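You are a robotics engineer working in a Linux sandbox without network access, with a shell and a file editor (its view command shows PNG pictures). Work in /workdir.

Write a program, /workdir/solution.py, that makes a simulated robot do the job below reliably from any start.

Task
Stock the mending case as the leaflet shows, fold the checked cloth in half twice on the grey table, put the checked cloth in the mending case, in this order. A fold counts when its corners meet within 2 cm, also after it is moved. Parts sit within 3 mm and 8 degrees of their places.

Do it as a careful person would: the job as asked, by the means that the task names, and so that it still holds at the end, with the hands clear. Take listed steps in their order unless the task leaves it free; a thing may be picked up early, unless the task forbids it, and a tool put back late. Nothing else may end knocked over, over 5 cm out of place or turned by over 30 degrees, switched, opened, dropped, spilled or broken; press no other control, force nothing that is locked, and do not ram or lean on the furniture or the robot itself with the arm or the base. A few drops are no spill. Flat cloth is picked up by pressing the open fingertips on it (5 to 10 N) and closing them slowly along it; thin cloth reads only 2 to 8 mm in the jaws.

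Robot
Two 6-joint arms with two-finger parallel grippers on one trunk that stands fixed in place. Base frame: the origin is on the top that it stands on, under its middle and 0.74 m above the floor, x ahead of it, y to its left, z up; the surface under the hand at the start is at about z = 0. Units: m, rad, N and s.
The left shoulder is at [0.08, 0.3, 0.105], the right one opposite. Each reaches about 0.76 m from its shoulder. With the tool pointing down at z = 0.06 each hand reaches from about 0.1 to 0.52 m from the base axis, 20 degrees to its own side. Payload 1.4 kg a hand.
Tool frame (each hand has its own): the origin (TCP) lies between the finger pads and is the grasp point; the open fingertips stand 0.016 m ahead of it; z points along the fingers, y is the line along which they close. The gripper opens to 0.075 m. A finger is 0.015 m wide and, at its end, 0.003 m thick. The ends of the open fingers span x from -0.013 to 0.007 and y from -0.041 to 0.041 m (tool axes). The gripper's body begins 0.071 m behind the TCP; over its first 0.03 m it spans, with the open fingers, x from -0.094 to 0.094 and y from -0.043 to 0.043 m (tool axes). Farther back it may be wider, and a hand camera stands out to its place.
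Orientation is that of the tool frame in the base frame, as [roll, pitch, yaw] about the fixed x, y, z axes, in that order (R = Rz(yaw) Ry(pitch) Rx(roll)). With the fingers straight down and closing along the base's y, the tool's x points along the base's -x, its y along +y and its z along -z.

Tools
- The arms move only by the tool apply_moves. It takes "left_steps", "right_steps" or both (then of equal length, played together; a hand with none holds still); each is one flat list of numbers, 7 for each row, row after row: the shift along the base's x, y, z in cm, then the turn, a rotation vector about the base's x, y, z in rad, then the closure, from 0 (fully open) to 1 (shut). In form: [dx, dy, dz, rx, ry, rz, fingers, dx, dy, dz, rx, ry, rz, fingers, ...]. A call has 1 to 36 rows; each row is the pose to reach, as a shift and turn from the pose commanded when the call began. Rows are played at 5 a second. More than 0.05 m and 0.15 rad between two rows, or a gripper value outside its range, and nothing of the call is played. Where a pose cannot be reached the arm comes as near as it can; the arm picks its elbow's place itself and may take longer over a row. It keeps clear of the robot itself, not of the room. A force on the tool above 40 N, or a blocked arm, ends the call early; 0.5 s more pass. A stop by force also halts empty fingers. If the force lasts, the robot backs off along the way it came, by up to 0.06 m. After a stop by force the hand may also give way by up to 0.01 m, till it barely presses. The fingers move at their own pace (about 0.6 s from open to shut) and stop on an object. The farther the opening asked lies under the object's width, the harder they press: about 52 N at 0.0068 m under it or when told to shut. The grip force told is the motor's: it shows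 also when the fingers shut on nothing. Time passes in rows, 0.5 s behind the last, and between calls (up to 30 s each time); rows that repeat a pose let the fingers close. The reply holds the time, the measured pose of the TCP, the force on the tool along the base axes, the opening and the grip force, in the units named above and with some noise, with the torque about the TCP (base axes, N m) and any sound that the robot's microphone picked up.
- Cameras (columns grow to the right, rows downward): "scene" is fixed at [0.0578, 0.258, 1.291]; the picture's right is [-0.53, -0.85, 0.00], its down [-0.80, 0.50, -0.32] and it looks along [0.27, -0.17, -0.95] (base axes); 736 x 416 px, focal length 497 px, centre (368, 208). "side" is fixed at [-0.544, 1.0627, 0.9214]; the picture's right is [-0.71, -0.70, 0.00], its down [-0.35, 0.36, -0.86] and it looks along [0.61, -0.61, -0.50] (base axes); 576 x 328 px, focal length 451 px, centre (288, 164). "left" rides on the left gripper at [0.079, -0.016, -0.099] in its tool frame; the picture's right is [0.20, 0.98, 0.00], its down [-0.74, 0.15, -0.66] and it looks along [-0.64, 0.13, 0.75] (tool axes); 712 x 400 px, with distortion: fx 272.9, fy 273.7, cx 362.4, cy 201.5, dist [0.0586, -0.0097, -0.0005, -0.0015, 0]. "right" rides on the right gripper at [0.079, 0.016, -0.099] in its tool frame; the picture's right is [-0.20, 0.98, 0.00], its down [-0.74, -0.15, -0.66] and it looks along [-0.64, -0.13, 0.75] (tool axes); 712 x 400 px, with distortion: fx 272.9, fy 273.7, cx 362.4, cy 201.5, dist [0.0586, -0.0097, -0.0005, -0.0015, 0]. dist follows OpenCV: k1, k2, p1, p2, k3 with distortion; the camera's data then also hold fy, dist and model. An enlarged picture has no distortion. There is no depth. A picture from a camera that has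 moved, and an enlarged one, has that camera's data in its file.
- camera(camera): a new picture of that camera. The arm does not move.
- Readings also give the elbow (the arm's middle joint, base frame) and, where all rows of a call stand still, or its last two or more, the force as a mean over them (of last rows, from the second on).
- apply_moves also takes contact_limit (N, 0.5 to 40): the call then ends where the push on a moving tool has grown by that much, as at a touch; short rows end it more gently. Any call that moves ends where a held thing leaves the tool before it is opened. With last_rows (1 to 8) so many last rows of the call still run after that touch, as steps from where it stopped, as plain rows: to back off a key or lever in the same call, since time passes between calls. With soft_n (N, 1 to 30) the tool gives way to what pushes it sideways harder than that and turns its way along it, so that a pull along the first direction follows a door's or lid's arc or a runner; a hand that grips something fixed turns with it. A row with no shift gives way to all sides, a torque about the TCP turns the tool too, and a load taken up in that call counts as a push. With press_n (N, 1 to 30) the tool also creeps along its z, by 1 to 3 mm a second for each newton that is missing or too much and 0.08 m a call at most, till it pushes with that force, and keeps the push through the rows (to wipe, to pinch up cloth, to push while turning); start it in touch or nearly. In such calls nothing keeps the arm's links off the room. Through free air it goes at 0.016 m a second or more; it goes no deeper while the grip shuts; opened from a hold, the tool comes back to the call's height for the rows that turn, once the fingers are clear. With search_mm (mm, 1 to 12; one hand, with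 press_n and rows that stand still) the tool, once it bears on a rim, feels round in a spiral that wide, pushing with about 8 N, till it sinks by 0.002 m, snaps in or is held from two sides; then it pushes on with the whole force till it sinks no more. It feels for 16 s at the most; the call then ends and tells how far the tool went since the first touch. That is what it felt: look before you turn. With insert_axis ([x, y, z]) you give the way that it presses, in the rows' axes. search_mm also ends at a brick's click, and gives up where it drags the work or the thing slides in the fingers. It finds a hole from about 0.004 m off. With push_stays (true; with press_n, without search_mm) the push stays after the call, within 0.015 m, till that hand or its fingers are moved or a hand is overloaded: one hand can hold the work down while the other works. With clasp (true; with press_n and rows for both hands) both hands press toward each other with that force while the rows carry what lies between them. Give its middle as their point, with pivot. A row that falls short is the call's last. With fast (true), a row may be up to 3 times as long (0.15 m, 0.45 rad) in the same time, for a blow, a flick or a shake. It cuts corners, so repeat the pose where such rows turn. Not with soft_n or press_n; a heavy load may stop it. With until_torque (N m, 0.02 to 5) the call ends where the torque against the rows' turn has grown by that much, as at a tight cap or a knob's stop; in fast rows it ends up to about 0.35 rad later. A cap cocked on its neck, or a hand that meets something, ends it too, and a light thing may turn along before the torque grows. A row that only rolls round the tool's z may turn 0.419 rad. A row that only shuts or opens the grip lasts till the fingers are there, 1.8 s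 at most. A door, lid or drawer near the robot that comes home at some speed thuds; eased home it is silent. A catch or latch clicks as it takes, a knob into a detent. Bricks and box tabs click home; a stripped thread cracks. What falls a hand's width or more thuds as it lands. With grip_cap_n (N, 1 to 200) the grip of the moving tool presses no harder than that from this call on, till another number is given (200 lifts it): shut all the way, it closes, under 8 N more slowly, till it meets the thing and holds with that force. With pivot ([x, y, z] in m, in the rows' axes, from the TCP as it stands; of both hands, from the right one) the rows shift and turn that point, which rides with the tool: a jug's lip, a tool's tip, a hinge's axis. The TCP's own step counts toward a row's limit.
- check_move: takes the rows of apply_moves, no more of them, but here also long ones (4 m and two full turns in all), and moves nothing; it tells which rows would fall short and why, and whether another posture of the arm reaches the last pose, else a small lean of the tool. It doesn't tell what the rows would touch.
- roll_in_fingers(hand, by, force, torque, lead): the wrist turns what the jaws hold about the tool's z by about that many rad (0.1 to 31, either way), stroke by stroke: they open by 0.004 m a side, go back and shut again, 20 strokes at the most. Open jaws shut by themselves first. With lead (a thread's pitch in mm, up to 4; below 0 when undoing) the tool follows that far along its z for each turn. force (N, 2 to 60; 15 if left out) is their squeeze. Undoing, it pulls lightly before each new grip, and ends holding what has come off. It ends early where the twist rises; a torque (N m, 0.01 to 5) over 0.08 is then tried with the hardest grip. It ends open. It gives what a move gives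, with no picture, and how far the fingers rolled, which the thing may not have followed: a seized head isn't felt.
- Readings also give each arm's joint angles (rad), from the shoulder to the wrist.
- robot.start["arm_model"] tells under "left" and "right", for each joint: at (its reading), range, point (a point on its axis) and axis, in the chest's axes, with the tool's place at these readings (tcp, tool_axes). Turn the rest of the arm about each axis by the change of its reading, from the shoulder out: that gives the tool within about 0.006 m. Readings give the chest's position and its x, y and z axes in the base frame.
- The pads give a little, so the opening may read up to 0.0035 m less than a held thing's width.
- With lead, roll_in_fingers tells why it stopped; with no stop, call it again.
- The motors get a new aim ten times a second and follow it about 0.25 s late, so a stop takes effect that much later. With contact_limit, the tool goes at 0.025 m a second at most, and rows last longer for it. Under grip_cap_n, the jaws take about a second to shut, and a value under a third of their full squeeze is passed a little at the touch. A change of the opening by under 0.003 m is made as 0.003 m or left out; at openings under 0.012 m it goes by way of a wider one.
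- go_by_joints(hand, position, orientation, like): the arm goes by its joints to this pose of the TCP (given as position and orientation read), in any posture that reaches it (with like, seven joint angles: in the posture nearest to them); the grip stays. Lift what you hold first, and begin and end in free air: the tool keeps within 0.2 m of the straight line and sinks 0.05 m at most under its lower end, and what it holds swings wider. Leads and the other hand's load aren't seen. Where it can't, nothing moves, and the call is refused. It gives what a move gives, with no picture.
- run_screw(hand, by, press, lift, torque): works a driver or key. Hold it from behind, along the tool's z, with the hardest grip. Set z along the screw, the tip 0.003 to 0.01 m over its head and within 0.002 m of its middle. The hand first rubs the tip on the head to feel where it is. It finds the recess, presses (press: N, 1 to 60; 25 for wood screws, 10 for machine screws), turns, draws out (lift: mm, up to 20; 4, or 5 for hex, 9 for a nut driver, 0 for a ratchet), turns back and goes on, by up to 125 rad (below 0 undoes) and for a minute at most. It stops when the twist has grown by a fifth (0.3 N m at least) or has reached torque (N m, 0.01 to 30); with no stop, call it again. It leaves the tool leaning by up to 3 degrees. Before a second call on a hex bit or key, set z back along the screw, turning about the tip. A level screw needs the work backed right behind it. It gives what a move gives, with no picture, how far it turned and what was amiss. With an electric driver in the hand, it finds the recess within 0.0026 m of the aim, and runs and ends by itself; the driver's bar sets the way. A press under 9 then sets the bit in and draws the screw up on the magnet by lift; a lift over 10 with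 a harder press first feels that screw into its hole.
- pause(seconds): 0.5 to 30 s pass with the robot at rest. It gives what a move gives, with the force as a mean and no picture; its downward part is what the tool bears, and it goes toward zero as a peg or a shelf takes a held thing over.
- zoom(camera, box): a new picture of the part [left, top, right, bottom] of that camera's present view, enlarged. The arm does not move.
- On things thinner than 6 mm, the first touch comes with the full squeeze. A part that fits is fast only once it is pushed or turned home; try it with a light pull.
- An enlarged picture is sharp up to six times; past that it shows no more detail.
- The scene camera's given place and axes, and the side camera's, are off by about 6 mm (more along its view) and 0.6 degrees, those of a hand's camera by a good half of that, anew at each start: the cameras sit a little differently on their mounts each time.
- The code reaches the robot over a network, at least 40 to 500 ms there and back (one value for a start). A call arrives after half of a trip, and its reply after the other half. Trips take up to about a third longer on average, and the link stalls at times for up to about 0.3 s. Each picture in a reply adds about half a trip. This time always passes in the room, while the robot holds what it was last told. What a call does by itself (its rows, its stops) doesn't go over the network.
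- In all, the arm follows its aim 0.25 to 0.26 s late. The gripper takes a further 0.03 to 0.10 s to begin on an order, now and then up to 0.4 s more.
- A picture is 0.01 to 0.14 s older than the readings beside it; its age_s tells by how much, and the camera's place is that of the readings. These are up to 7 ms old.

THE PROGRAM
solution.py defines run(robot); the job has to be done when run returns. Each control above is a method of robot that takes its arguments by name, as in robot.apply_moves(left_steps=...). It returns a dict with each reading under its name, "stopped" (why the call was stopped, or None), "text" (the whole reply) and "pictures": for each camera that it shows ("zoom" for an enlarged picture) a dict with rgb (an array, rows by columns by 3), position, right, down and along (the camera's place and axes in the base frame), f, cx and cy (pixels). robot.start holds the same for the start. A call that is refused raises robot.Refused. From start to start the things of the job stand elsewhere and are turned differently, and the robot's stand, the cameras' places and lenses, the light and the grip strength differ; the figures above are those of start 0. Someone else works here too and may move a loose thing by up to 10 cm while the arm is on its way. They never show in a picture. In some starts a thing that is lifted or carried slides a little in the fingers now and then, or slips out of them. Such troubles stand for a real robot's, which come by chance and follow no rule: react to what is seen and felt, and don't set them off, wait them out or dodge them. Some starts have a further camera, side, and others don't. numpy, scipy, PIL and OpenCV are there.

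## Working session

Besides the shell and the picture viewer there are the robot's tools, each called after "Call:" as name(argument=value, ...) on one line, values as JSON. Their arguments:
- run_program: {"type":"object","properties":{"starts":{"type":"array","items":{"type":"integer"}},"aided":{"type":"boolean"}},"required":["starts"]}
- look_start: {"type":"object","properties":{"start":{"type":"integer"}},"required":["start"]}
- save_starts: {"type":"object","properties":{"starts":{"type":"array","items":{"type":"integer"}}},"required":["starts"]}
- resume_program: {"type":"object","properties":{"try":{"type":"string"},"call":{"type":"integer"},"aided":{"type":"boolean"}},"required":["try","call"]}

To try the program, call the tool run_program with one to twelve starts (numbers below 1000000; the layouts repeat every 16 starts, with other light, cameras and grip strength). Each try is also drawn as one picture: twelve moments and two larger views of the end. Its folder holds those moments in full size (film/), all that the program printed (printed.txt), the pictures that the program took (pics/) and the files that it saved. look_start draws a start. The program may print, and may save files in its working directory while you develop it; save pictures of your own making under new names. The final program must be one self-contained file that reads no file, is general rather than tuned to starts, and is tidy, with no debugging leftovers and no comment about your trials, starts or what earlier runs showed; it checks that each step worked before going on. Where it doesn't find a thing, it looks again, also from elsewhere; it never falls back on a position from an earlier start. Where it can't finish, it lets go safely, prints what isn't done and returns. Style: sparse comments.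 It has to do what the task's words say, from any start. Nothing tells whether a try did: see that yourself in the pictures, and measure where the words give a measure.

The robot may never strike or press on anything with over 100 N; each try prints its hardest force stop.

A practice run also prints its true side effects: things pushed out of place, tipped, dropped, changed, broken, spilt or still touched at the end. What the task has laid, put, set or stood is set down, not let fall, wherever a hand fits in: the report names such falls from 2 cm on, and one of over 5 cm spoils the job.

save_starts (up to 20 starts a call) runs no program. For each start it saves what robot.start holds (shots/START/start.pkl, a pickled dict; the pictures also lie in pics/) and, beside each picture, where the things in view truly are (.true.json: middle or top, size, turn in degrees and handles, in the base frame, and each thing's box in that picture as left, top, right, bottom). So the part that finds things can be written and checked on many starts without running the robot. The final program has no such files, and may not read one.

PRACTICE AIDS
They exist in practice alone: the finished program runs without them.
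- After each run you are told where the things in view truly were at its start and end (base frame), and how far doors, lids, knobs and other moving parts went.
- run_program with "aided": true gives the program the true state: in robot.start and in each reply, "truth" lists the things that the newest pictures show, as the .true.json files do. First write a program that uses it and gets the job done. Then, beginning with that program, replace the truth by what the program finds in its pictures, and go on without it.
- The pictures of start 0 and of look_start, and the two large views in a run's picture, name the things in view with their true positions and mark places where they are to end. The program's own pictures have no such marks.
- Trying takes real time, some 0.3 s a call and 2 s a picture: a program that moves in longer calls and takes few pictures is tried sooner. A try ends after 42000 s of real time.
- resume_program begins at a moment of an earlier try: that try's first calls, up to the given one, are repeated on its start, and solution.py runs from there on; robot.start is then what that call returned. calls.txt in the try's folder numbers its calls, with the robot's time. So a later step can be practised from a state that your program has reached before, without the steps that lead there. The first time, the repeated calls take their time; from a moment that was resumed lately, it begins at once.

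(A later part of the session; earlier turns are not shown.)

```bash
cd /workdir && cat src/6_stock.py
```

```text
# ---------------------------------------------------------------- stocking

ORDER = ('pin pot', 'tape measure', 'thimble', 'needle tube', 'teal', 'orange', 'pink', 'grey', 'brown')
PINCH = np.array([0, 0, .009])


def around(part, spare):
    return part.middle + grid(*[[-1, 1]] * 3) * (abs(part.axis) * part.shape.height / 2 + part.shape.radius * .7 + spare)


class Stocker:
    """Finds the parts and sets them into the case with the right hand."""

    def __init__(self, rig):
        self.rig, self.room, self.arm = rig, rig.room, rig.right
        self.spots = self.room.free_spots(.003)
        self.unseen = np.ones(len(self.spots))
        self.searches = self.failures = 0

    def detect(self, view, spots, names=ORDER):
        view = view.reduced(2500 / np.median(view.scale(spots))) if len(spots) else view
        return distinct([part for name in names for part in find_standing(view, name, spots, 5)])

    def note(self, view, within=np.inf):
        """Add what is new in the view to the room."""
        near = (norm(self.spots - view.eye) < within) & view.shows(view.project(self.spots + .02 * Z))
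        self.unseen[near] *= .2
        for part in self.detect(view, self.spots[near]):
            if part.merit > .42 and not any(old.distance(part.middle) < .012 or old.hides(part.middle[None], view.eye)
                                            for old in self.room.parts):
                self.room.parts.append(part)
                dev('noted', part)  #D

    def search(self):
        """Look where least has been seen, in turn with the scene camera and with the hand."""
        arm = self.arm
        interest = self.unseen * np.exp(-(norm(self.spots - apply(self.room.case, [.1, -.18, 0])) / .45) ** 4)
        sample = self.rig.random.choice(self.spots, 300, p=interest / interest.sum())
        if self.searches % 3 == 0:
            arm.stand_aside(sample)
            for x in (-.08, .25):
                self.note(self.rig.look(apply(self.room.case, [x, -.16, 0] + grid([-.19, .19], [-.22, .22], [0]))))
        else:
            tools = np.concatenate([arm.viewpoints(spot, (.24, .34), 25, .03) for spot in sample[:30]])
            tools = tools[tools[:, 2, 3] > .11]
            covered = arm.sees(tools, sample) & (norm(sample - place(tools @ arm.mount)[:, None]) < .4)
            arm.go_to_any(tools[np.argsort(-covered.sum(1))])
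            self.note(arm.look(), .5)
        self.searches += 1

    def inspect(self, part):
        """Name a part from a close and slanting view, or strike it off."""
        arm = self.arm
        tools = arm.viewpoints(part.middle, (.19, .3), 600)
        tools = tools[tools[:, 2, 3] > .1]
        eyes = place(tools @ arm.mount)
        steepness = np.maximum(unit(eyes - part.middle)[:, 2] - .8, 0)
        arm.go_to_any(tools[np.argsort(arm.effort(tools) + 40 * steepness - 6 * self.room.in_sight(part, eyes))])
        self.room.parts.remove(part)
        found = self.detect(arm.look(around(part, .025)), part.foot * [1, 1, 0] + grid(span(.018, .003), span(.018, .003), [0]))
        dev('inspected', part, found)  #D
        if found and found[0].merit > .5:
            for old in self.room.parts:
                old.known &= old.name != found[0].name
            self.room.parts[:] = [old for old in self.room.parts if norm(old.middle - found[0].middle) > .017]
            self.room.parts.append(found[0])
            found[0].known = True

    def find(self, name):
        def likelihood(part):
            return part.merit + (part.name == name) + 2 * (part.name in THREADS and name in THREADS or part.name == name)

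        last_search = self.searches + 9
        for _ in range(40):
            for part in self.room.parts:
                if part.known and part.name == name:
                    return part
            doubtful = [part for part in self.room.parts if not part.known and likelihood(part) > 2]
            if doubtful:
                self.inspect(max(doubtful, key=likelihood))
            elif self.searches < last_search:
                self.search()
        raise Trouble('it was not found')

    def seat(self, name, mouth=False):
        x, y, top, bottom = SEATS[name]
        return apply(self.room.case, [x, y, top if mouth else bottom])

    def holds(self, part, leans, spare, without=None):
        """Tool poses that hold an upright part, with their leans and costs, the cheapest first."""
        arm = self.arm
        turns, leans = grid(span(2, .1), leans).T
        matrices = hand_down(heading(arm.outward(part.foot)) + turns, leans)
        tools = pose(part.foot + (part.shape.reach + TIP - PINCH[2]) * Z - matrices @ PINCH, matrices)
        room = np.min([arm.clearance(each, part.shape.width + spare, without=without)
                       for each in (tools, backed(tools, .025), backed(tools, .05), shifted(tools, .04 * Z))], 0)
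        costs = 2 * abs(leans - .1) + .4 * abs(turns) + .02 / np.clip(room, 1e-4, .012)
        order = [i for i in np.argsort(costs) if room[i] > .001]
        return tools[order], leans[order], costs[order]

    def choose_grasp(self, part):
        """A grasp and its opening; if possible one in which the part can go straight to its seat."""
        all_leans = np.arange(-.5, .81, .1)
        _, leans, costs = self.holds(Part(part.name, self.seat(part.name)), all_leans, .008, part)
        seat_costs = dict(zip(leans[::-1], costs[::-1]))
        options = [(cost + seat_costs.get(lean, 50) + .02 / spare, tool, spare)
                   for spare in (.028, .016) for tool, lean, cost in zip(*self.holds(part, all_leans, spare, part))]
        if not options:
            raise Trouble('it cannot be reached')
        cost, tool, spare = min(options, key=lambda option: option[0] + self.failures * self.rig.random.uniform(0, 4))
        dev('grasp', cost, backward(self.arm.root, tool), 'lean', np.arccos(-tool[2, 2]), spare)  #D
        return tool, part.shape.width + spare

    def sight(self, part, reach):
        """The upright part as the hand camera sees it now; it is struck off if it has gone."""
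        view = self.arm.look(around(part, reach + .006))
        rough = view.reduced(2500 / view.scale(part.middle))
        guess = best_guess(rough, part.name, part.foot + grid(span(reach, .002), span(reach, .002), span(.006, .006)), part.axis)
        guess = best_guess(rough, part.name, guess.foot + grid(*[span(.004, .001)] * 3), part.axis)
        fitted = fit_part(view, guess, .005, .002) if guess.merit > .2 else guess
        dev('sighted', part, guess, fitted)  #D
        if fitted.merit < .35:
            self.room.parts.remove(part)
            self.lose(part)
            raise Trouble('it is no longer where it was')
        shift, part.foot = fitted.foot - part.foot, fitted.foot
        return shift

    def pick(self, part):
        arm = self.arm
        grasp, opening = self.choose_grasp(part)
        arm.set_opening(opening)
        arm.travel(backed(grasp, .05))
        self.note(arm.look(), .28)
        grasp = shifted(grasp, self.sight(part, .016))
        if arm.clearance([grasp], without=part)[0] < -.004:
            raise Trouble('something is in the way')
        arm.glide(backed(grasp, .045))
        arm.settle(grasp, .01)
        for _ in range(3):
            grasp = shifted(grasp, self.sight(part, .008))
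            miss = apply(inverse(grasp) @ arm.tool, PINCH) - PINCH
            dev('grasp miss', miss * 1000)  #D
            if (abs(miss) < .002).all():
                break
            arm.settle(shifted(arm.goal, -grasp[:3, :3] @ miss))
        arm.set_opening(part.shape.width - .002, 5, grip_cap_n=25)
        arm.set_opening(0, 1)
        if abs(arm.gap - part.shape.width + .001) > .005:
            raise Trouble('the fingers did not close on it')
        self.room.parts.remove(part)
        arm.held = part.moved(inverse(arm.tool))
        arm.held.foot[1] = 0
        self.check_hold()
        arm.glide(shifted(arm.goal, .022 * Z), .008)

    def check_hold(self):
        """Measure how the part sits in the fingers."""
        arm, held = self.arm, self.arm.held
        if arm.gap < held.shape.width - .006:
            raise Trouble('it slipped out of the fingers')
        view = arm.look(around(held.moved(arm.tool), .008))
        fitted = fit_part(view, held.moved(arm.tool), 3e-5, .001)
        if fitted.merit < .62:
            dev('not as held', fitted.moved(inverse(arm.tool)))  #D
            slides = grid(span(.012, .0015), span(.6, .075), span(.018, .0015))
            axes = rot(slides * Y) @ held.axis
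            feet = held.middle + slides * [1, 0, 1] - axes * held.shape.height / 2
            guess = best_guess(view.reduced(2000 / view.scale(fitted.middle)), held.name, apply(arm.tool, feet),
                               axes @ arm.tool[:3, :3].T)
            slid = max((fit_part(view, each, .0003, .02) for each in (fitted, guess)), key=lambda part: part.merit)
            if slid.merit > fitted.merit + .12:
                fitted = slid
        dev('held', fitted.moved(inverse(arm.tool)), level=1 if norm(fitted.foot - held.moved(arm.tool).foot) > .0004 else 2)  #D
        if fitted.merit < .3:
            raise Trouble('it is not seen in the fingers')
        arm.held = fitted.moved(inverse(arm.tool))

    def see_case(self, last):
        """The case's frame as the arm has it in its present posture."""
        arm = self.arm
        view, held = arm.look(), [arm.held.moved(arm.tool)] if arm.held else []
        for doubt in (.002, .005) if last is not self.room.case else (.004, .0015):
            camera = fit_case(view, last, doubt, self.room.parts + held)
            if camera is not None:
                return view.frame @ inverse(camera)
        dev('NO CASE FIT')  #D
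        return last

    def held_in_case(self, case):
        """The held part in the case's frame, and that frame seen anew."""
        self.check_hold()
        case = self.see_case(case)
        part = self.arm.held.moved(inverse(case) @ self.arm.tool)
        dev('in case', part, 'off', (part.foot - SEATS[part.name][:3]) * 1000, 'drift', (apply(case, SEATS[part.name][:3]) - self.seat(part.name, True)) * 1000)  #D
        return part, case

    def standing_poses(self, foot):
        """Tool poses that stand the held part there, the best first, and the room round them."""
        arm, held = self.arm, self.arm.held
        turns = span(2, .1)
        matrices = hand_down(heading(arm.outward(foot)) + turns, np.arctan2(-held.axis[0], -held.axis[2]))
        tools = pose(foot - matrices @ held.foot, matrices)
        room = np.min([arm.clearance(each, held.shape.width + .008)
                       for each in (tools, backed(tools, .025), backed(tools, .05), shifted(tools, .04 * Z))], 0)
        order = [i for i in np.argsort(.4 * abs(turns) + .02 / np.clip(room, 1e-4, .012)) if room[i] > -.001]
        return tools[order], room[order]

    def insert(self):
        arm, name = self.arm, self.arm.held.name
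        x, y, top, bottom = SEATS[name]
        arm.go_to_any(shifted(self.standing_poses(self.seat(name))[0], (top - bottom + .016) * Z))
        part, case = self.held_in_case(self.room.case)
        for _ in range(3):
            upright = rot(case[:3, :3] @ np.cross(part.axis, Z))
            hover = pose(apply(case, [x, y, top + .004]), upright) @ pose(-apply(case, part.foot)) @ arm.tool
            if arm.clearance([hover, shifted(hover, (bottom - top - .004) * Z)]).min() < -.003:
                raise Trouble('it has turned in the fingers')
            arm.settle(hover)
            part, case = self.held_in_case(case)
            if part.axis[2] > np.cos(.035):
                break
        hover = shifted(hover, case[:3, :3] @ ([x, y, top + .003] - part.foot))
        for attempt in range(12):
            arm.settle(hover)
            arm.quiver(line(hover, shifted(hover, -.0085 * Z), rows=10), 1.15)
            part, case = self.held_in_case(case)
            if part.foot[2] < top - .003:
                break
            if part.axis[2] < np.cos(.12) or norm(part.foot - [x, y, top]) > .008:
                raise Trouble('it has slid in the fingers')
            eye = apply(inverse(case), place(arm.tool @ arm.mount))
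            on_rim = eye + (part.foot - eye) * (top - .0003 - eye[2]) / (part.foot[2] - eye[2])
            scatter = rot(2.4 * attempt * Z) @ X * .0005 * np.sqrt(max(attempt - 1, 0))
            hover = shifted(hover, case[:3, :3] @ flat([x, y, top] - on_rim + scatter) * .8)
            dev('on rim', (on_rim - [x, y, top]) * 1000)  #D
        else:
            raise Trouble('it does not go in')
        dev('PECKS', name, attempt + 1)  #D
        for _ in range(3):
            arm.quiver(line(arm.goal, shifted(arm.goal, (bottom - .004 - part.foot[2]) * Z), .002, rows=6), 1.1)
            part, case = self.held_in_case(case)
            if part.foot[2] < bottom + .0015:
                break
        arm.glide(shifted(arm.goal, (arm.tool[2, 3] - arm.goal[2, 3]) * Z))
        self.check_seat(self.release(), case)

    def check_seat(self, part, case):
        case = self.see_case(case)
        view = self.arm.look(around(part, .008))
        view.frame = self.room.case @ inverse(case) @ view.frame
        seen = fit_part(view, Part(part.name, self.seat(part.name)), .0001, .02)
        dev('SEATED', seen, (seen.foot - self.seat(part.name)) * 1000)  #D
        if seen.merit < .4 or norm(seen.foot - self.seat(part.name)) > .0017 or seen.axis[2] < np.cos(.1):
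            raise Trouble('it does not sit in its place')
        part.foot, part.axis = self.seat(part.name), Z

    def release(self):
        arm, part = self.arm, self.arm.held.moved(self.arm.tool)
        arm.held, part.known = None, True
        self.room.parts.append(part)
        arm.set_opening(part.shape.width + .01, 3)
        arm.withdraw()
        if norm(place(arm.goal) - place(arm.tool)) > .009:
            arm.retake_aim()
        return part

    def set_aside(self):
        """Stand the held part on a free spot within easy reach, to take it anew."""
        arm, room = self.arm, self.room
        spots = self.spots[(self.unseen < .3) & (apply(inverse(room.case), self.spots)[:, 1] < .06)]
        spots = np.vstack([spots[::23], apply(room.case, TRAY_MIDDLE + grid(span(.06, .03), span(.06, .03), [0]))])
        ease = (np.minimum(room.distance(spots + .03 * Z), .06) - .5 * abs(norm(spots - flat(place(arm.root))) - .3)
                - .1 * norm(spots - place(arm.tool)) + room.on_table(spots, .05))
        for spot in spots[np.argsort(-ease)[:150:5]]:
            tools, clear = self.standing_poses(spot)
            if len(tools) and clear[0] > .002:
                dev('ASIDE', spot)  #D
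                arm.go_to_any(shifted(tools, .02 * Z))
                self.check_hold()
                height = arm.held.moved(arm.tool).balls()[:, 2].min() - .002 - spot[2]
                arm.quiver(line(arm.goal, shifted(arm.tool, -(height + .003) * Z), .002), 1)
                return self.release()
        raise Trouble('there is no room to set it down')

    def recover(self):
        """Get the hand free and empty after a step that did not work."""
        arm = self.arm
        if norm(place(arm.goal) - place(arm.tool)) > .009 or arm.aim is arm.read_pose:
            arm.retake_aim()
        if arm.held is not None and arm.gap > .006:
            arm.glide(arm.raised(arm.goal, .03), .008)
            with suppress(Trouble):
                self.check_hold()
            self.set_aside()
            return
        if arm.held is not None:
            self.lose(arm.held.moved(arm.tool))
            arm.held = None
        if arm.tool[2, 3] < .07:
            arm.set_opening(min(arm.gap + .012, OPEN))
            arm.withdraw()

    def lose(self, part):
        dev('LOST', part)  #D
        self.unseen[norm(self.spots - part.foot) < .13], self.searches = 1, 0

    def stock(self, name):
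        for self.failures in range(7):
            try:
                if self.failures:
                    self.recover()
                self.pick(self.find(name))
                return self.insert()
            except Trouble as trouble:
                reason = str(trouble)
                dev('TROUBLE', name, reason)  #D
        raise Trouble(f'{name}: {reason}')

    def stock_all(self):
        while len(self.room.parts) < len(ORDER) and self.searches < 5:
            self.search()
        for name in ORDER:
            save_state(self, self.rig, name[:4].strip())  #D
            self.stock(name)
```

```bash
cd /workdir && cat src/4_parts.py && cat src/8_run.py && cat build.py
```

```text
# --------------------------------------------------------------- the parts

NEAR, FAR, FLANK = range(3)
ALWAYS, TOP_SEEN, TOP_HIDDEN, FOOT_SEEN = range(4)


class Shape:
    """A round part: its outline and coloured patches as a camera sees them (sizes given in mm)."""

    def __init__(self, radius, height, width, reach, arcs, flanks, patches):
        self.radius, self.height, self.width, self.reach = np.array([radius, height, width, reach]) / 1e3
        rows = [(r, z, share, kind, when, 0, step) for r, z, kind, when, step in arcs
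                for share in np.linspace(-.88, .88, 4 + int(r))]
        rows += [(r, z, side, FLANK, ALWAYS, (r1 - r0) / (z1 - z0), 0) for r0, z0, r1, z1 in flanks
                 for r, z in np.linspace([r0, z0], [r1, z1], 3 + int((z1 - z0) / 3)) for side in (1, -1)]
        self.edge = np.array(rows) / [1e3, 1e3, 1, 1, 1, 1, 1]
        self.args = arcs, flanks, patches  #D
        self.colours = [colour for colour, *_ in patches]
        self.patch = np.array([(r / 1e3, z / 1e3, share, kind, when, 0, i)
                               for i, (_, r, heights, kind, when) in enumerate(patches)
                               for z in heights for share in (-.55, 0, .55)])

    def lay_out(self, rows, foot, axis, eye):
        """Points, tangents and visibility of rows for each guess of foot and axis."""
        foot, axis = foot[:, None], axis[:, None]
        r, z, share, kind, when, slope = rows.T[:6]
        above = ((eye - foot) * axis).sum(-1)
        aside = eye - foot - above[..., None] * axis
        limit = np.arccos(np.minimum(r / norm(aside), 1))
        angle = np.where(kind == FAR, PI + share * (PI - limit), share * limit)[..., None]
        facing = unit(aside)
        sideways = np.cross(axis, facing)
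        cosine, sine = np.cos(angle), np.sin(angle)
        out = cosine * facing + sine * sideways
        tangents = np.where((kind == FLANK)[:, None], axis + slope[:, None] * out,
                            cosine * sideways - sine * facing)
        top = above > self.height + .1 * norm(aside)
        shown = ((when == ALWAYS) | (when == TOP_SEEN) & top | (when == TOP_HIDDEN) & ~top
                 | (when == FOOT_SEEN) & (above < 0))
        return foot + r[:, None] * out + z[:, None] * axis, tangents, shown


def spool(thread):
    return Shape(12.6, 34, 24.5, 14,
                 [(12.25, 33.85, FAR, TOP_SEEN, 0), (11.95, 33.9, NEAR, TOP_SEEN, 1),
                  (12, 33.9, NEAR, TOP_HIDDEN, 0), (3.3, 34, NEAR, TOP_SEEN, 1), (3.3, 34, FAR, TOP_SEEN, 1),
                  (12.5, 31.7, NEAR, ALWAYS, -1), (11.4, 2.9, NEAR, ALWAYS, 1),
                  (12.6, 1.9, NEAR, ALWAYS, 0), (12.2, 0, FAR, FOOT_SEEN, 0)],
                 [(11.6, 6, 11.7, 26)],
                 [(thread, 11.7, (7, 14, 21), NEAR, ALWAYS), ('white', 8.5, (34,), FAR, TOP_SEEN)])


SHAPES = {thread: spool(thread) for thread in THREADS}
SHAPES['pin pot'] = Shape(
    14.6, 26, 29, 12,
    [(14.5, 25.3, FAR, TOP_SEEN, 0), (13.55, 26.1, NEAR, TOP_SEEN, 1), (13.6, 26, NEAR, TOP_HIDDEN, 0),
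     (14.55, 18.15, NEAR, ALWAYS, 0), (13.85, 1, NEAR, ALWAYS, 0), (13.5, .3, FAR, FOOT_SEEN, 0)],
    [(13.95, 3, 14.05, 14), (14.6, 20, 14.6, 24)],
    [('red', 14.5, (22,), NEAR, ALWAYS), ('red', 10, (26,), FAR, TOP_SEEN),
     ('clear', 14, (5, 11), NEAR, ALWAYS)])
SHAPES['tape measure'] = Shape(
    18, 16, 36, 8.5,
    [(17.75, 15.6, FAR, TOP_SEEN, 0), (16.85, 16.1, NEAR, TOP_SEEN, 1), (17.2, 16, NEAR, TOP_HIDDEN, 0),
     (17.75, .9, NEAR, ALWAYS, 0), (17.5, .3, FAR, FOOT_SEEN, 0)],
    [(17.95, 2, 17.95, 14)],
    [('yellow', 18, (4, 11), NEAR, ALWAYS), ('yellow', 13, (16,), FAR, TOP_SEEN)])
SHAPES['thimble'] = Shape(
    9.1, 22, 17, 12,
    [(9, .3, NEAR, ALWAYS, 0), (9, .2, FAR, FOOT_SEEN, 0), (5, 22.3, FAR, TOP_SEEN, 0),
     (4.95, 22.3, NEAR, ALWAYS, 0)],
    [(8.65, 4, 8.2, 15)],
    [('gold', 8.3, (4, 10, 16), NEAR, ALWAYS), ('gold', 3, (22,), FAR, TOP_SEEN)])
SHAPES['needle tube'] = Shape(
    8.1, 61.5, 16, 30,
    [(6.5, 61.6, FAR, TOP_SEEN, 0), (6.55, 61.6, NEAR, TOP_SEEN, 1), (6.6, 61.6, NEAR, TOP_HIDDEN, 0),
     (8, 42.15, NEAR, ALWAYS, -1), (7.6, 0, NEAR, ALWAYS, 0), (7.45, 0, FAR, FOOT_SEEN, 0)],
    [(7.85, 3, 8, 40), (8.05, 45, 8.05, 58)],
    [('green', 7.9, (6, 17, 28, 38), NEAR, ALWAYS), ('clear', 8, (49, 56), NEAR, ALWAYS)])


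class Part:
    """A part with the middle of its foot and its axis."""

    def __init__(self, name, foot, axis=Z, merit=1.):
        self.name, self.shape, self.foot, self.axis, self.merit = name, SHAPES[name], foot, axis, merit
        self.known = False
    def __repr__(self): return f'{self.name}{np.round(self.foot * 1000, 1)}{np.round(self.axis, 2)}{self.merit:.2f}'  #D

    @property
    def middle(self):
        return self.foot + self.axis * self.shape.height / 2

    def moved(self, frame):
        return Part(self.name, apply(frame, self.foot), frame[:3, :3] @ self.axis, self.merit)

    def distance(self, points):
        return rod_distance(points, self.foot, self.axis, self.shape.radius, self.shape.height)

    def balls(self):
        """Small balls round the part's side."""
        side = unit(np.cross(self.axis, X if abs(self.axis[0]) < .7 else Y))
        rim = ring(0 * Z, self.shape.radius - .002, 8)[0][:, :2] @ [side, np.cross(self.axis, side)]
        return np.array([[*self.foot + self.axis * height + out, .002] for out in rim
                         for height in np.linspace(.002, self.shape.height - .002, 3)])

    def hides(self, points, eye):
        rays = points[:, None] + unit(eye - points)[:, None] * np.arange(0, .13, .003)[:, None]
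        return self.distance(rays).min(1) < .002

    def outline(self, eye):
        points, tangents, shown = self.shape.lay_out(self.shape.edge, self.foot[None], self.axis[None], eye)
        return points[0], tangents[0], shown[0]


def colour_merit(view, shape, feet, axes):
    points, _, shown = shape.lay_out(shape.patch, feet, axes, view.eye)
    pixels = view.project(points)
    merit = 1.
    for i, colour in enumerate(shape.colours):
        group = shape.patch[:, 6] == i
        share = (lookup(view.colour(colour) * view.free, pixels[:, group])).mean(1)
        merit = merit * np.where(shown[:, group].any(1), .3 + .7 * share if i else share, .85)
    return merit


def part_merit(view, shape, feet, axes):
    points, tangents, shown = shape.lay_out(shape.edge[::2], feet, axes, view.eye)
    agreement, in_view = alignment(view, points, tangents)
    outline = (agreement * (shown & in_view)).sum(1) / shown.sum(1)
    return outline * np.sqrt(colour_merit(view, shape, feet, axes))


def best_guess(view, name, feet, axes):
    axes = np.broadcast_to(axes, feet.shape)
    merit = part_merit(view, SHAPES[name], feet, axes)
    best = merit.argmax()
    return Part(name, feet[best], axes[best], merit[best])


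def find_standing(view, name, spots, tries=12):
    """Upright parts of this kind near any of the spots on the table."""
    shape = SHAPES[name]
    spots = spots[view.shows(view.project(spots + shape.height / 2 * Z))]
    if not len(spots):
        return []
    merit = colour_merit(view, shape, spots, np.broadcast_to(Z, spots.shape))
    if name in THREADS:
        light = np.log(view.soft.mean(2) + 10)
        tops = spots + shape.height * Z
        rim = lookup(light, view.project(tops[:, None] + ring(0 * Z, .008, 6)[0]))
        merit *= np.clip(.15 + 4 * (rim.min(1) - lookup(light, view.project(tops))), .05, 1)
    found = []
    while len(found) < tries and merit.max() > .03:
        spot = spots[merit.argmax()]
        merit[norm(spots - spot) < .012] = 0
        found.append(best_guess(view, name, spot + grid(span(.005, .001), span(.005, .001), [0]), Z))
    return [part for part in found if part.merit > .2]


def fit_part(view, part, depth_doubt, tilt_doubt, reach=.002):
    """The part fitted to its edges, with the share of them that fit as its merit."""
    ray = unit(part.middle - view.eye)

    def changed(change):
        axis = unit(part.axis + np.cross(change[3:], part.axis))
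        return Part(part.name, part.middle + change[:3] - axis * part.shape.height / 2, axis)

    change = np.zeros(6)
    for reach in (reach, .0015, .0008, .0005):
        points, tangents, shown = changed(change).outline(view.eye)
        steps = np.outer(part.shape.edge[:, 6], np.ones(3))
        found, pixels, across = view.edges(points[shown], tangents[shown], reach, steps[shown])
        noise = max(.5, reach * view.scale(part.middle) / 4)
        used = np.flatnonzero(shown)[found]

        def misses(change):
            miss = ((view.project(changed(change).outline(view.eye)[0][used]) - pixels) * across).sum(1)
            return np.r_[np.sign(miss) * np.sqrt(np.log1p((miss / noise) ** 2)),
                         change[:3] / .02, change[:3] @ ray / depth_doubt, change[3:] / tilt_doubt]
        fit = least_squares(misses, change, x_scale=[.001] * 3 + [.03] * 3, max_nfev=15)
        change = fit.x
    fitted = changed(change)
    fitted.merit = (abs(fit.fun[:-7]) < 1.2).sum() / max(view.shows(view.project(points[shown])).sum(), .6 * shown.sum())
    return fitted


def distinct(parts):
    """The best of the guesses that share a place."""
    kept = []
    for part in sorted(parts, key=lambda part: -part.merit):
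        if all(norm(part.middle - other.middle) > .017 for other in kept):
            kept.append(part)
    return kept


# ----------------------------------------------------------------- the job

def run(robot):
    rig = Rig(robot)
    ahead, faults = ['stock the case', 'fold the cloth twice', 'put the cloth in the case'], []
    try:
        learn_room(rig)
        faults += Stocker(rig).stock_all()
        ahead.pop(0)
        folder = Folder(rig)
        save_state(folder, rig, 'stocked')  #D
        for step in (folder.fold_twice, folder.stow):
            folder.persist(step)
            ahead.pop(0)
        if folder.sheet.folds(.025, .85) != 2:
            faults.append('the corners of the folded cloth may not meet within 2 cm')
    except Trouble as trouble:
        faults.append(f'{", ".join(ahead)} ({trouble})')
    dev('END', faults)  #D
    print('Not done: ' + '; '.join(faults) if faults else 'Done.')
"""build.py final | build.py [main.py [state.pkl]]"""
import glob,sys,re,base64,zlib
src=''.join(open(f).read() for f in sorted(glob.glob('/workdir/src/[0-9]*.py')))
if sys.argv[1:]==['final']:
    src=''.join(l for l in src.splitlines(True) if not l.rstrip().endswith('#D'))
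else:
    src+=open('/workdir/src/dev_hooks.py').read()
    for f in sys.argv[1:]:
        if f.endswith('.pkl'): src+=f"\nimport base64,zlib\nSTATE=zlib.decompress(base64.b64decode({base64.b64encode(zlib.compress(open(f,'rb').read()))!r}))\n"
        else: src+='\n'+open(f).read()
compile(src,'solution.py','exec')
open('/workdir/solution.py','w').write(src); print(src.count('\n'),'lines')
```

```bash
cd /workdir && cat src/5_robot.py
```

```text
# --------------------------------------------------------------- the robot

PLAY = np.array([.003, .0015, .0015, .005, .005, .005])
STIFFNESS = np.array([80, 80, 80, 10, 10, 10])
QUIVER = np.array([.004, .012, -.011, .011, .005, 0])
BULK = np.array([[-.005, 0, -.012, .045], [-.04, 0, -.065, .065], [-.044, 0, -.13, .04],
                 [.03, 0, -.11, .025], [.088, 0, -.11, .035]])


def picture_frame(picture):
    axes = np.array([picture['right'], picture['down'], picture['along']]).T
    return pose(picture['position'], Rotation.from_matrix(axes).as_matrix())


def screened(points, eye, centres, radii):
    """Which points lie behind any of the balls."""
    along = unit(points - eye) @ (centres - eye).T
    aside = norm(centres - eye) ** 2 - along ** 2
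    return ((aside < radii ** 2) & (along > 0) & (along < norm(points - eye)[:, None])).any(1)


class Camera:
    def __init__(self, rig, name):
        self.rig, self.name = rig, name
        picture = rig.call('camera', camera=name)['pictures'][name]
        self.frame, self.size = picture_frame(picture), np.array(picture['rgb'].shape[1::-1])
        self.focal, self.centre = picture['f'], np.array([picture['cx'], picture['cy']])
        self.cast = tint(grey_of(picture['rgb'])) - TABLE_TINT

    def pixels(self, local):
        return self.centre + self.focal * local[..., :2] / np.maximum(local[..., 2:], .005)

    def take(self, frame, screens, points=None):
        """A view of the points, or of all that the camera sees, and the frame given with it."""
        middle = half = self.size / 2
        if points is not None:
            pixels = np.clip(self.pixels(apply(inverse(frame), points)), 0, self.size)
            half = half * max((np.ptp(pixels, axis=0) / self.size).max(), 1 / 6)
            middle = np.clip((pixels.min(0) + pixels.max(0)) / 2, half, self.size - half)
        box = np.r_[middle - half, middle + half].round().astype(int).tolist()
        picture = self.rig.call('zoom', camera=self.name, box=box)['pictures']['zoom']
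        view = View(picture['rgb'], picture['f'], (picture['cx'], picture['cy']), frame, self.cast, screens)
        return view, picture_frame(picture)


class Arm:
    """One arm. Poses are true ones; only aim, the commanded pose, is in the motors' terms."""

    def __init__(self, rig, side):
        self.rig, self.room, self.side, self.root = rig, rig.room, side, ROOTS[side]
        self.camera = Camera(rig, side)
        self.take_reading()
        self.aim = self.read_pose
        self.mount = self.given_mount = inverse(self.aim) @ self.camera.frame
        self.offsets = np.zeros(6)
        self.opening = OPEN
        self.held = None
        self.mirror = np.array([1, 1 if side == 'right' else -1, 1, 1])

    def read(self, key):
        return np.array(self.rig.reading[f'{self.side}_{key}'], float)

    def take_reading(self):
        self.read_pose = pose(self.read('position'), Rotation.from_euler('xyz', self.read('orientation')).as_matrix())

    def read_joints(self):
        return backward(ROOTS[self.side], self.read_pose)

    def true_joints(self, read_pose):
        joints = backward(ROOTS[self.side], read_pose) + self.offsets
        return joints + sag(joints)

    @property
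    def joints(self):
        return self.true_joints(self.read_pose)

    @property
    def tool(self):
        return forward(self.root, self.joints)

    @property
    def goal(self):
        return forward(self.root, self.true_joints(self.aim))

    @property
    def gap(self):
        return float(self.read('finger_gap'))

    @property
    def other(self):
        return self.rig.left if self is self.rig.right else self.rig.right

    def outward(self, point):
        return unit(flat(point - place(self.root)))

    def reaches(self, tools, margin=.015):
        return in_range(backward(self.root, tools) - self.offsets, margin)

    def aim_for(self, tools):
        joints = backward(self.root, np.array(tools))
        return forward(ROOTS[self.side], joints - sag(joints - sag(joints)) - self.offsets)

    def look(self, points=None):
        fingers = [[[x, side * (self.gap / 2 + y), z] for x, z in FINGER for y in (0, finger_thickness(z))]
                   for side in (1, -1)]
        body = grid([-.098, 0], [-.06, .06], [-.064, -.09])
        screens = [apply(inverse(self.mount), corners) for corners in (*fingers, body)]
        view, given = self.camera.take(self.tool @ self.mount, screens, points)
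        self.read_pose = given @ inverse(self.given_mount)
        view.frame = self.tool @ self.mount
        keep(view, self.camera)  #D
        return view

    def bulk(self, joints):
        """Centres and radii of a few large balls that hold the whole arm."""
        sets = (*LINK_BALLS, BULK)
        centres = [apply(frame, balls[:, :3]) for frame, balls in zip(links(self.root, joints), sets)]
        return np.concatenate(centres, -2), np.vstack(sets)[:, 3]

    def apart(self, joints, other_joints):
        (mine, radii), (theirs, _) = self.bulk(joints), self.other.bulk(other_joints)
        return (norm(mine[..., None, :] - theirs[..., None, :, :]) - radii - radii[:, None]).min((-1, -2))

    def clearance(self, tools, gap=None, held=None, without=None, alone=False):
        """The least room round the arm at each tool pose; -1 where it is out of reach."""
        joints = backward(self.root, np.array(tools))
        reached = in_range(joints - self.offsets)
        room = np.full(len(joints), -1.)
        if not reached.any():
            return room
        frames = links(self.root, joints[reached])
        hand = np.vstack([finger_balls(max(self.gap, self.opening) if gap is None else gap),
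                          HAND_BALLS * self.mirror])
        if held is not None:
            hand = np.vstack([hand, held.balls()])
        sets = (*LINK_BALLS, hand)
        points = np.concatenate([apply(frame, balls[:, :3]) for frame, balls in zip(frames, sets)], 1)
        around = np.minimum(self.room.distance(points, without), points[..., 2] + .004) - np.vstack(sets)[:, 3]
        near = [around.min(1), self_clearance(self.side, joints[reached], hand)]
        if not alone:
            near.append(self.apart(joints[reached], self.other.joints))
        room[reached] = np.min(near, 0)
        return room

    def sweep(self, stops):
        """Closely spaced tool poses on a way through the stops along which the joints turn evenly."""
        way = [stops[:1]]
        for start, end in zip(stops, stops[1:]):
            first, last = backward(self.root, np.array([start, end]))
            count = int((abs(last - first) * [.4, .4, .4, .3, .2, .13]).sum() / .012) + 2
            tools = forward(self.root, np.linspace(first, last, count))
            tools[:, 2, 3] = np.maximum(tools[:, 2, 3], np.linspace(start[2, 3], end[2, 3], count))
            way.append(tools[1:])
        return np.concatenate(way)

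    def raised(self, tool, height):
        """A reachable pose above the tool, leaning out or drawn in where it has to be."""
        outward = self.outward(place(tool))
        choices = np.array([nudged(tool, np.r_[height * Z - pull * outward, lean * np.cross(outward, Z)])
                            for pull in (0, .02, .05, .1) for lean in (0, .15, .3, .5, .8)])
        return next(iter(choices[self.reaches(choices, .03)]), tool)

    def ways(self, start, end):
        yield [start, end]
        for height in (.05, .07, .09, .11, .13, .16, .2):
            yield [start, *(self.raised(tool, max(height - tool[2, 3], 0)) for tool in (start, end)), end]
        ends = backward(self.root, np.array([start, end]))
        for spread in np.linspace(.1, .7, 120):
            first, last = forward(self.root, ends + self.rig.random.normal(0, spread, (2, 6)) * [1, 1, 1, 1, .3, 1])
            yield [start, self.raised(first, .04), self.raised(last, .04), end]

    def travel(self, end, margin=.014):
        """Go to a pose through free air."""
        start = self.tool
        at_ends = np.maximum(self.clearance([start, end], held=self.held), [-.06, -.01]) - .002
        for stops in self.ways(start, end):
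            if (self.clearance(stops[1:], held=self.held) < min(0, *at_ends)).any():
                continue
            way = self.sweep(stops)
            gone = np.r_[0, np.cumsum(norm(np.diff(place(way), axis=0)))]
            needed = np.minimum(margin, np.minimum(at_ends[0] + .15 * gone, at_ends[1] + .15 * (gone[-1] - gone)))
            if (self.clearance(way, held=self.held) >= needed)[gone > .004].all() and self.rig.allows({self: paced(way)}):
                return self.follow(paced(way))
        raise Trouble(f'the {self.side} arm has no free way')

    def steps(self, aims, openings):
        turns = rotvec(aims @ inverse(self.aim))
        for last, turn in zip(turns, turns[1:]):
            if norm(turn - last) > PI:
                turn -= 2 * PI * unit(turn)
        rows = np.c_[100 * (place(aims) - place(self.aim)), turns, np.clip(1 - openings / OPEN, 0, 1)]
        return {f'{self.side}_steps': rows.ravel().tolist()}

    def follow(self, tools, openings=None, **options):
        return self.rig.play({self: (tools, openings)}, **options)

    def glide(self, end, step=.015, **options):
        return self.follow(line(self.goal, end, step) + [end], **options)

    def withdraw(self, distance=.055):
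        """Draw the hand back along its fingers, or lift it where that is out of reach."""
        end = backed(self.goal, distance)
        self.glide(end if self.reaches(end, 0) else self.raised(self.goal, distance), .01)

    def quiver(self, tools, strengths):
        """Follow the poses with a small shake of all joints, which cancels their friction."""
        shake = np.outer(strengths * (-1) ** np.arange(len(tools)), QUIVER)
        self.follow([*forward(self.root, backward(self.root, np.array(tools)) + shake), tools[-1], tools[-1]])

    def settle(self, end, step=.015):
        way = line(self.goal, end, step)
        self.quiver(way + [end] * 8, np.r_[np.zeros(len(way)), np.linspace(1.9, .5, 8)])

    def pressing(self, tool, force):
        """The pose to command so that the soft joints press the fingertips down with this force."""
        joints = backward(self.root, tool)
        levers = (tip(forward(self.root, joints + 1e-4 * np.eye(6))) - tip(tool))[:, 2] / 1e-4
        return forward(self.root, joints - force * levers / STIFFNESS)

    def leaning(self, tools):
        """The poses, smoothly leant outward about the fingertips where they are out of reach."""
        leans, rows = np.arange(0, 1.2, .03), np.arange(len(tools))
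        axes = np.cross(self.outward(tip(np.array(tools))), Z)
        needed = np.array([leans[self.reaches(swung(tool, np.outer(leans, axis)), .04).argmax()]
                           for tool, axis in zip(tools, axes)])
        needed = (needed - .05 * abs(rows[:, None] - rows)).max(1)
        return [swung(tool, lean * axis) for tool, lean, axis in zip(tools, needed, axes)]

    def set_opening(self, opening, rows=2, **options):
        start = min(self.gap, OPEN) if self.opening < self.gap - .002 else self.opening
        openings = np.r_[np.linspace(start, opening, rows + 1)[1:], opening, opening]
        return self.follow([self.goal] * len(openings), openings, **options)

    def retake_aim(self):
        """Command the present pose anew: pressing and stops leave the commanded one uncertain."""
        self.aim = self.read_pose
        with suppress(Trouble):
            self.rig.call('go_by_joints', hand=self.side, position=self.read('position').tolist(),
                          orientation=self.read('orientation').tolist(), like=self.read('joint angles').tolist())

    def viewpoints(self, target, distances, count=400, margin=.02):
        """Free tool poses from which the camera has the target in front of the fingers."""
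        draw = self.rig.random.uniform
        yaw = heading(self.outward(target)) + draw(-1.9, 1.9, count) * draw(.2, 1, count)
        tilts = rot(draw(-.4, .4, (count, 3)) * [1, 1, 0])
        matrices = tilts @ hand_down(yaw, draw(-.35, .35, count))
        sight = place(self.mount) + np.outer(draw(*distances, count), self.mount[:3, :3] @ unit(Z - .33 * Y))
        tools = pose(target - (matrices @ sight[..., None])[..., 0], matrices)
        return tools[self.clearance(tools, held=self.held) > margin]

    def sees(self, tools, points):
        """Which points the camera has in view, beside the fingers, at each tool pose."""
        shares = self.camera.pixels(apply(inverse(tools @ self.mount), points)) / self.camera.size
        across, down = abs(shares[..., 0] - .5), shares[..., 1]
        return (across < .45) & (down > .06) & (down < .38 + across)

    def effort(self, tools):
        return abs(backward(self.root, tools) - self.joints) @ [1, 1, .7, .5, .5, .3]

    def go_to_any(self, tools):
        for tool in tools[:8]:
            with suppress(Trouble):
                return self.travel(tool)
        raise Trouble(f'the {self.side} arm cannot get there')

    def stand_aside(self, points):
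        """Leave the scene camera's sight of the points, and the room above them."""
        joints = np.array([[swing, *posture, 0, 0] for swing in span(1.8, .15) for posture in
                           ((-.5, .15, -.6), (-.9, .35, -.45), (-.3, -.3, -.7), (.1, .1, -.9))])
        tools = np.concatenate([[self.tool], forward(self.root, joints)])
        tools = tools[self.clearance(tools, held=self.held) > .03]
        eyes = place(self.rig.scene.frame), points.mean(0) + 9 * Z
        hidden = [sum(screened(points, eye, centres, radii + spare).mean() for eye, spare in zip(eyes, (.015, .08)))
                  for centres, radii in map(self.bulk, backward(self.root, tools))]
        tools = tools[np.argsort(np.array(hidden) + .002 * self.effort(tools))]
        if len(tools) and self.effort(tools[0]) > .01:
            self.go_to_any(tools)

    def calibrate(self, sightings):
        """Fit joint offsets, camera mount and root to pairs of joint readings and camera frames."""
        readings, cameras = map(np.array, zip(*sightings))
        doubt = np.r_[[.04] * 6, [.004] * 3, [.006] * 3, .02, .02, .005, .012, .012, 1e-4]

        def model(unknown):
            return unknown[:6], nudged(self.given_mount, unknown[6:12]), nudged(ROOTS[self.side], unknown[12:])

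        def misses(shares):
            offsets, mount, root = model(shares * doubt)
            miss = backward(root, cameras @ inverse(mount)) - readings - offsets - sag(readings + offsets)
            miss = np.nan_to_num(miss / PLAY, nan=50)
            return np.r_[(miss / (1 + (norm(miss)[:, None] / 6) ** 2) ** .4).ravel(), shares]
        fit = least_squares(misses, np.zeros(18))
        self.offsets, self.mount, self.root = model(fit.x * doubt)
        dev('calibrated', self.side, fit.x * doubt * 1000, 'rms', np.sqrt((fit.fun[:-18].reshape(-1, 6) ** 2).mean(0)) * PLAY * 1000, level=1 if len(sightings) > 8 else 2)  #D


def paced(way, step=.035, turn=.12):
    """Rows along closely spaced poses, slow at both ends."""
    strides = np.maximum(norm(np.diff(place(way), axis=0)) / step, norm(rotvec(way[1:] @ inverse(way[:-1]))) / turn)
    gone = np.r_[0, np.cumsum(strides + 1e-9)]
    count = int(gone[-1]) + 4
    speeds = np.minimum(np.minimum(np.arange(count) + 1, count - np.arange(count)), 4)
    marks = np.interp(np.cumsum(speeds) / speeds.sum() * gone[-1], gone, np.arange(len(way)))
    places = np.array([np.interp(marks, np.arange(len(way)), axis) for axis in place(way).T]).T
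    turns = Slerp(np.arange(len(way)), Rotation.from_matrix(way[:, :3, :3]))(marks)
    return [*pose(places, turns.as_matrix()), way[-1]]


class Rig:
    """The robot with its arms and cameras."""

    def __init__(self, robot):
        self.robot, self.reading, self.room = robot, robot.start, Room()
        self.random = np.random.default_rng(0)
        self.scene = Camera(self, 'scene')
        self.left, self.right = self.arms = Arm(self, 'left'), Arm(self, 'right')

    def call(self, control, **arguments):
        try:
            reply = getattr(self.robot, control)(**arguments)
        except self.robot.Refused as refusal:
            dev('REFUSED', control, str(refusal))  #D
            raise Trouble(f'the robot refused {control}: {refusal}') from None
        if 'right_position' in reply:
            self.reading = reply
            for arm in self.arms:
                arm.take_reading()
        note_call(self, control, arguments, reply)  #D
        return reply

    def allows(self, ways):
        """Whether the robot's own check passes the hands' lists of poses."""
        steps = {}
        for arm, tools in ways.items():
            tools = np.array(tools)[np.unique(np.linspace(0, len(tools) - 1, 30).astype(int))]
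            steps.update(arm.steps(arm.aim_for(tools), np.full(len(tools), arm.opening)))
        text = self.call('check_move', **steps)['text']
        dev('check', text[:200], level=2 if 'fall short' in text else 3)  #D
        return 'fall short' not in text

    def play(self, plans, **options):
        """Play poses and openings, given for each arm that moves. Returns whether a touch ended them."""
        rows = {}
        lead = max(len(line(arm.goal, tools[0], .045, .14)) for arm, (tools, _) in plans.items())
        for arm, (tools, openings) in plans.items():
            openings = np.broadcast_to(arm.opening if openings is None else openings, len(tools))
            tools = [*line(arm.goal, tools[0], 1, PI, lead), *tools[1:]]
            if np.isnan(backward(arm.root, np.array(tools))).any():
                raise Trouble(f'the {arm.side} arm is too short')
            dev_room(arm, tools)  #D
            rows[arm] = arm.aim_for(tools), np.pad(openings, (lead - 1, 0), 'edge')
        count = len(tools)
        for some in np.array_split(np.arange(count), -(-count // 24)):
            steps = {}
            for arm, (aims, openings) in rows.items():
                steps.update(arm.steps(aims[some], openings[some]))
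            reply = self.call('apply_moves', **steps, **options)
            short = 'out of reach' in reply['text']
            for arm, (aims, openings) in rows.items():
                arm.aim, arm.opening = aims[some[-1]], openings[some[-1]]
                if reply['stopped'] or short and norm(place(arm.aim) - place(arm.read_pose)) > .015:
                    arm.aim = arm.read_pose
                    if 'contact_limit' not in options:
                        raise Stopped(reply['stopped'] or f'the {arm.side} arm fell short')
            if reply['stopped']:
                return True
        return False

    def carry(self, ways, step=.012, opening=None):
        """Move the hands in step through their lists of poses."""
        rows = {arm: [arm.goal] for arm in ways}
        for stops in zip(*ways.values()):
            count = max(len(line(rows[arm][-1], stop, step, .07)) for arm, stop in zip(ways, stops))
            for arm, stop in zip(ways, stops):
                rows[arm] += line(rows[arm][-1], stop, 1, PI, count)
        self.play({arm: (arm.leaning(tools[1:] + tools[-1:]), opening) for arm, tools in rows.items()})

    def look(self, points=None):
        """A view from the scene camera with the arms masked out."""
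        screens = [ring(centre, radius, 10)[0] for arm in self.arms for centres, radii in [arm.bulk(arm.joints)]
                   for centre, radius in zip(apply(inverse(self.scene.frame), centres), radii)]
        view, _ = self.scene.take(self.scene.frame, screens, points)
        keep(view, self.scene)  #D
        return view


def varied(arm, tools, seen):
    """The tool poses, first those whose posture differs most from the postures seen."""
    joints = backward(arm.root, tools)
    novelty = np.min([norm((joints - old) * [1.5, 1.5, 1, 1, 1.5, .45]) for old in seen], 0)
    return tools[np.argsort(.12 * arm.effort(tools) - novelty)]


def calibrate_on_case(arm, centre):
    """Calibrate an arm on views of the case, taken from all over the area round centre."""
    case, draw = arm.room.case, arm.rig.random.uniform
    board = apply(case, grid([0, .06], [-.1, 0, .1], [BOARD]))
    sightings, postures = [], []
    arm.set_opening(.015)
    for _ in range(22):
        places = centre + draw([-.15, -.18, .125 if len(sightings) < 3 else .105], [.15, .18, .19], (2500, 3))
        yaws = heading(board.mean(0) + .1 * arm.outward(centre) - places) + draw(-2, 2, 2500)
        tools = pose(places, rot(draw(-.4, .4, (2500, 3)) * [1, 1, 0]) @ hand_down(yaws, draw(-.3, .7, 2500)))
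        tools = tools[arm.sees(tools, board).all(1)]
        tools = tools[arm.clearance(tools) > .035]
        arm.go_to_any(varied(arm, tools, postures) if postures else tools[np.argsort(arm.effort(tools))])
        postures.append(arm.joints)
        view = arm.look(apply(case, rectangle(-.05, .3, .14, 0)) if len(sightings) > 2 else None)
        camera = fit_case(view, spot_case(view, case) if len(sightings) < 5 else case, .008)
        if camera is not None:
            sightings.append((arm.read_joints(), case @ camera))
            arm.calibrate(sightings)
        if len(sightings) == 11:
            break
    if len(sightings) < 5:
        raise Trouble(f'the {arm.side} hand does not see the case well enough')


def learn_room(rig):
    """Find table, leaflet and case, and calibrate the scene camera and both arms on the case."""
    room = rig.room

    def find_furniture(view):
        (room.table, _), (leaflet, merit) = find_table(view), find_leaflet(view)
        room.leaflet = leaflet if merit > .35 else None
        dev('table', place(room.table), 'leaflet', place(leaflet), merit)  #D

    find_furniture(rig.look())
    for sideways in (-.25, 0, -.45, .25):
        area = grid(np.linspace(.18, .55, 8), sideways + span(.24, .04), [0])
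        for arm in rig.arms:
            arm.stand_aside(area)
        overview = rig.look()
        room.case = find_case(overview)
        if room.case is not None:
            break
    else:
        raise Trouble('the mending case was not found')
    from_scene = fit_case(rig.look(apply(room.case, rectangle(-.05, .32, .14, 0))), room.case, .006)
    if from_scene is not None:
        seen = rig.scene.frame @ inverse(from_scene)
        room.case = pose(place(room.case), rot(heading(seen[:3, 0]) * Z))
        overview.frame = rig.scene.frame = room.case @ from_scene
    find_furniture(overview)
    calibrate_on_case(rig.left, apply(room.case, [.06, .34, 0]))
    rig.left.stand_aside(grid(np.linspace(.1, .55, 8), np.linspace(-.4, .35, 12), [0]))
    calibrate_on_case(rig.right, apply(room.case, [.07, -.05, 0]))
```

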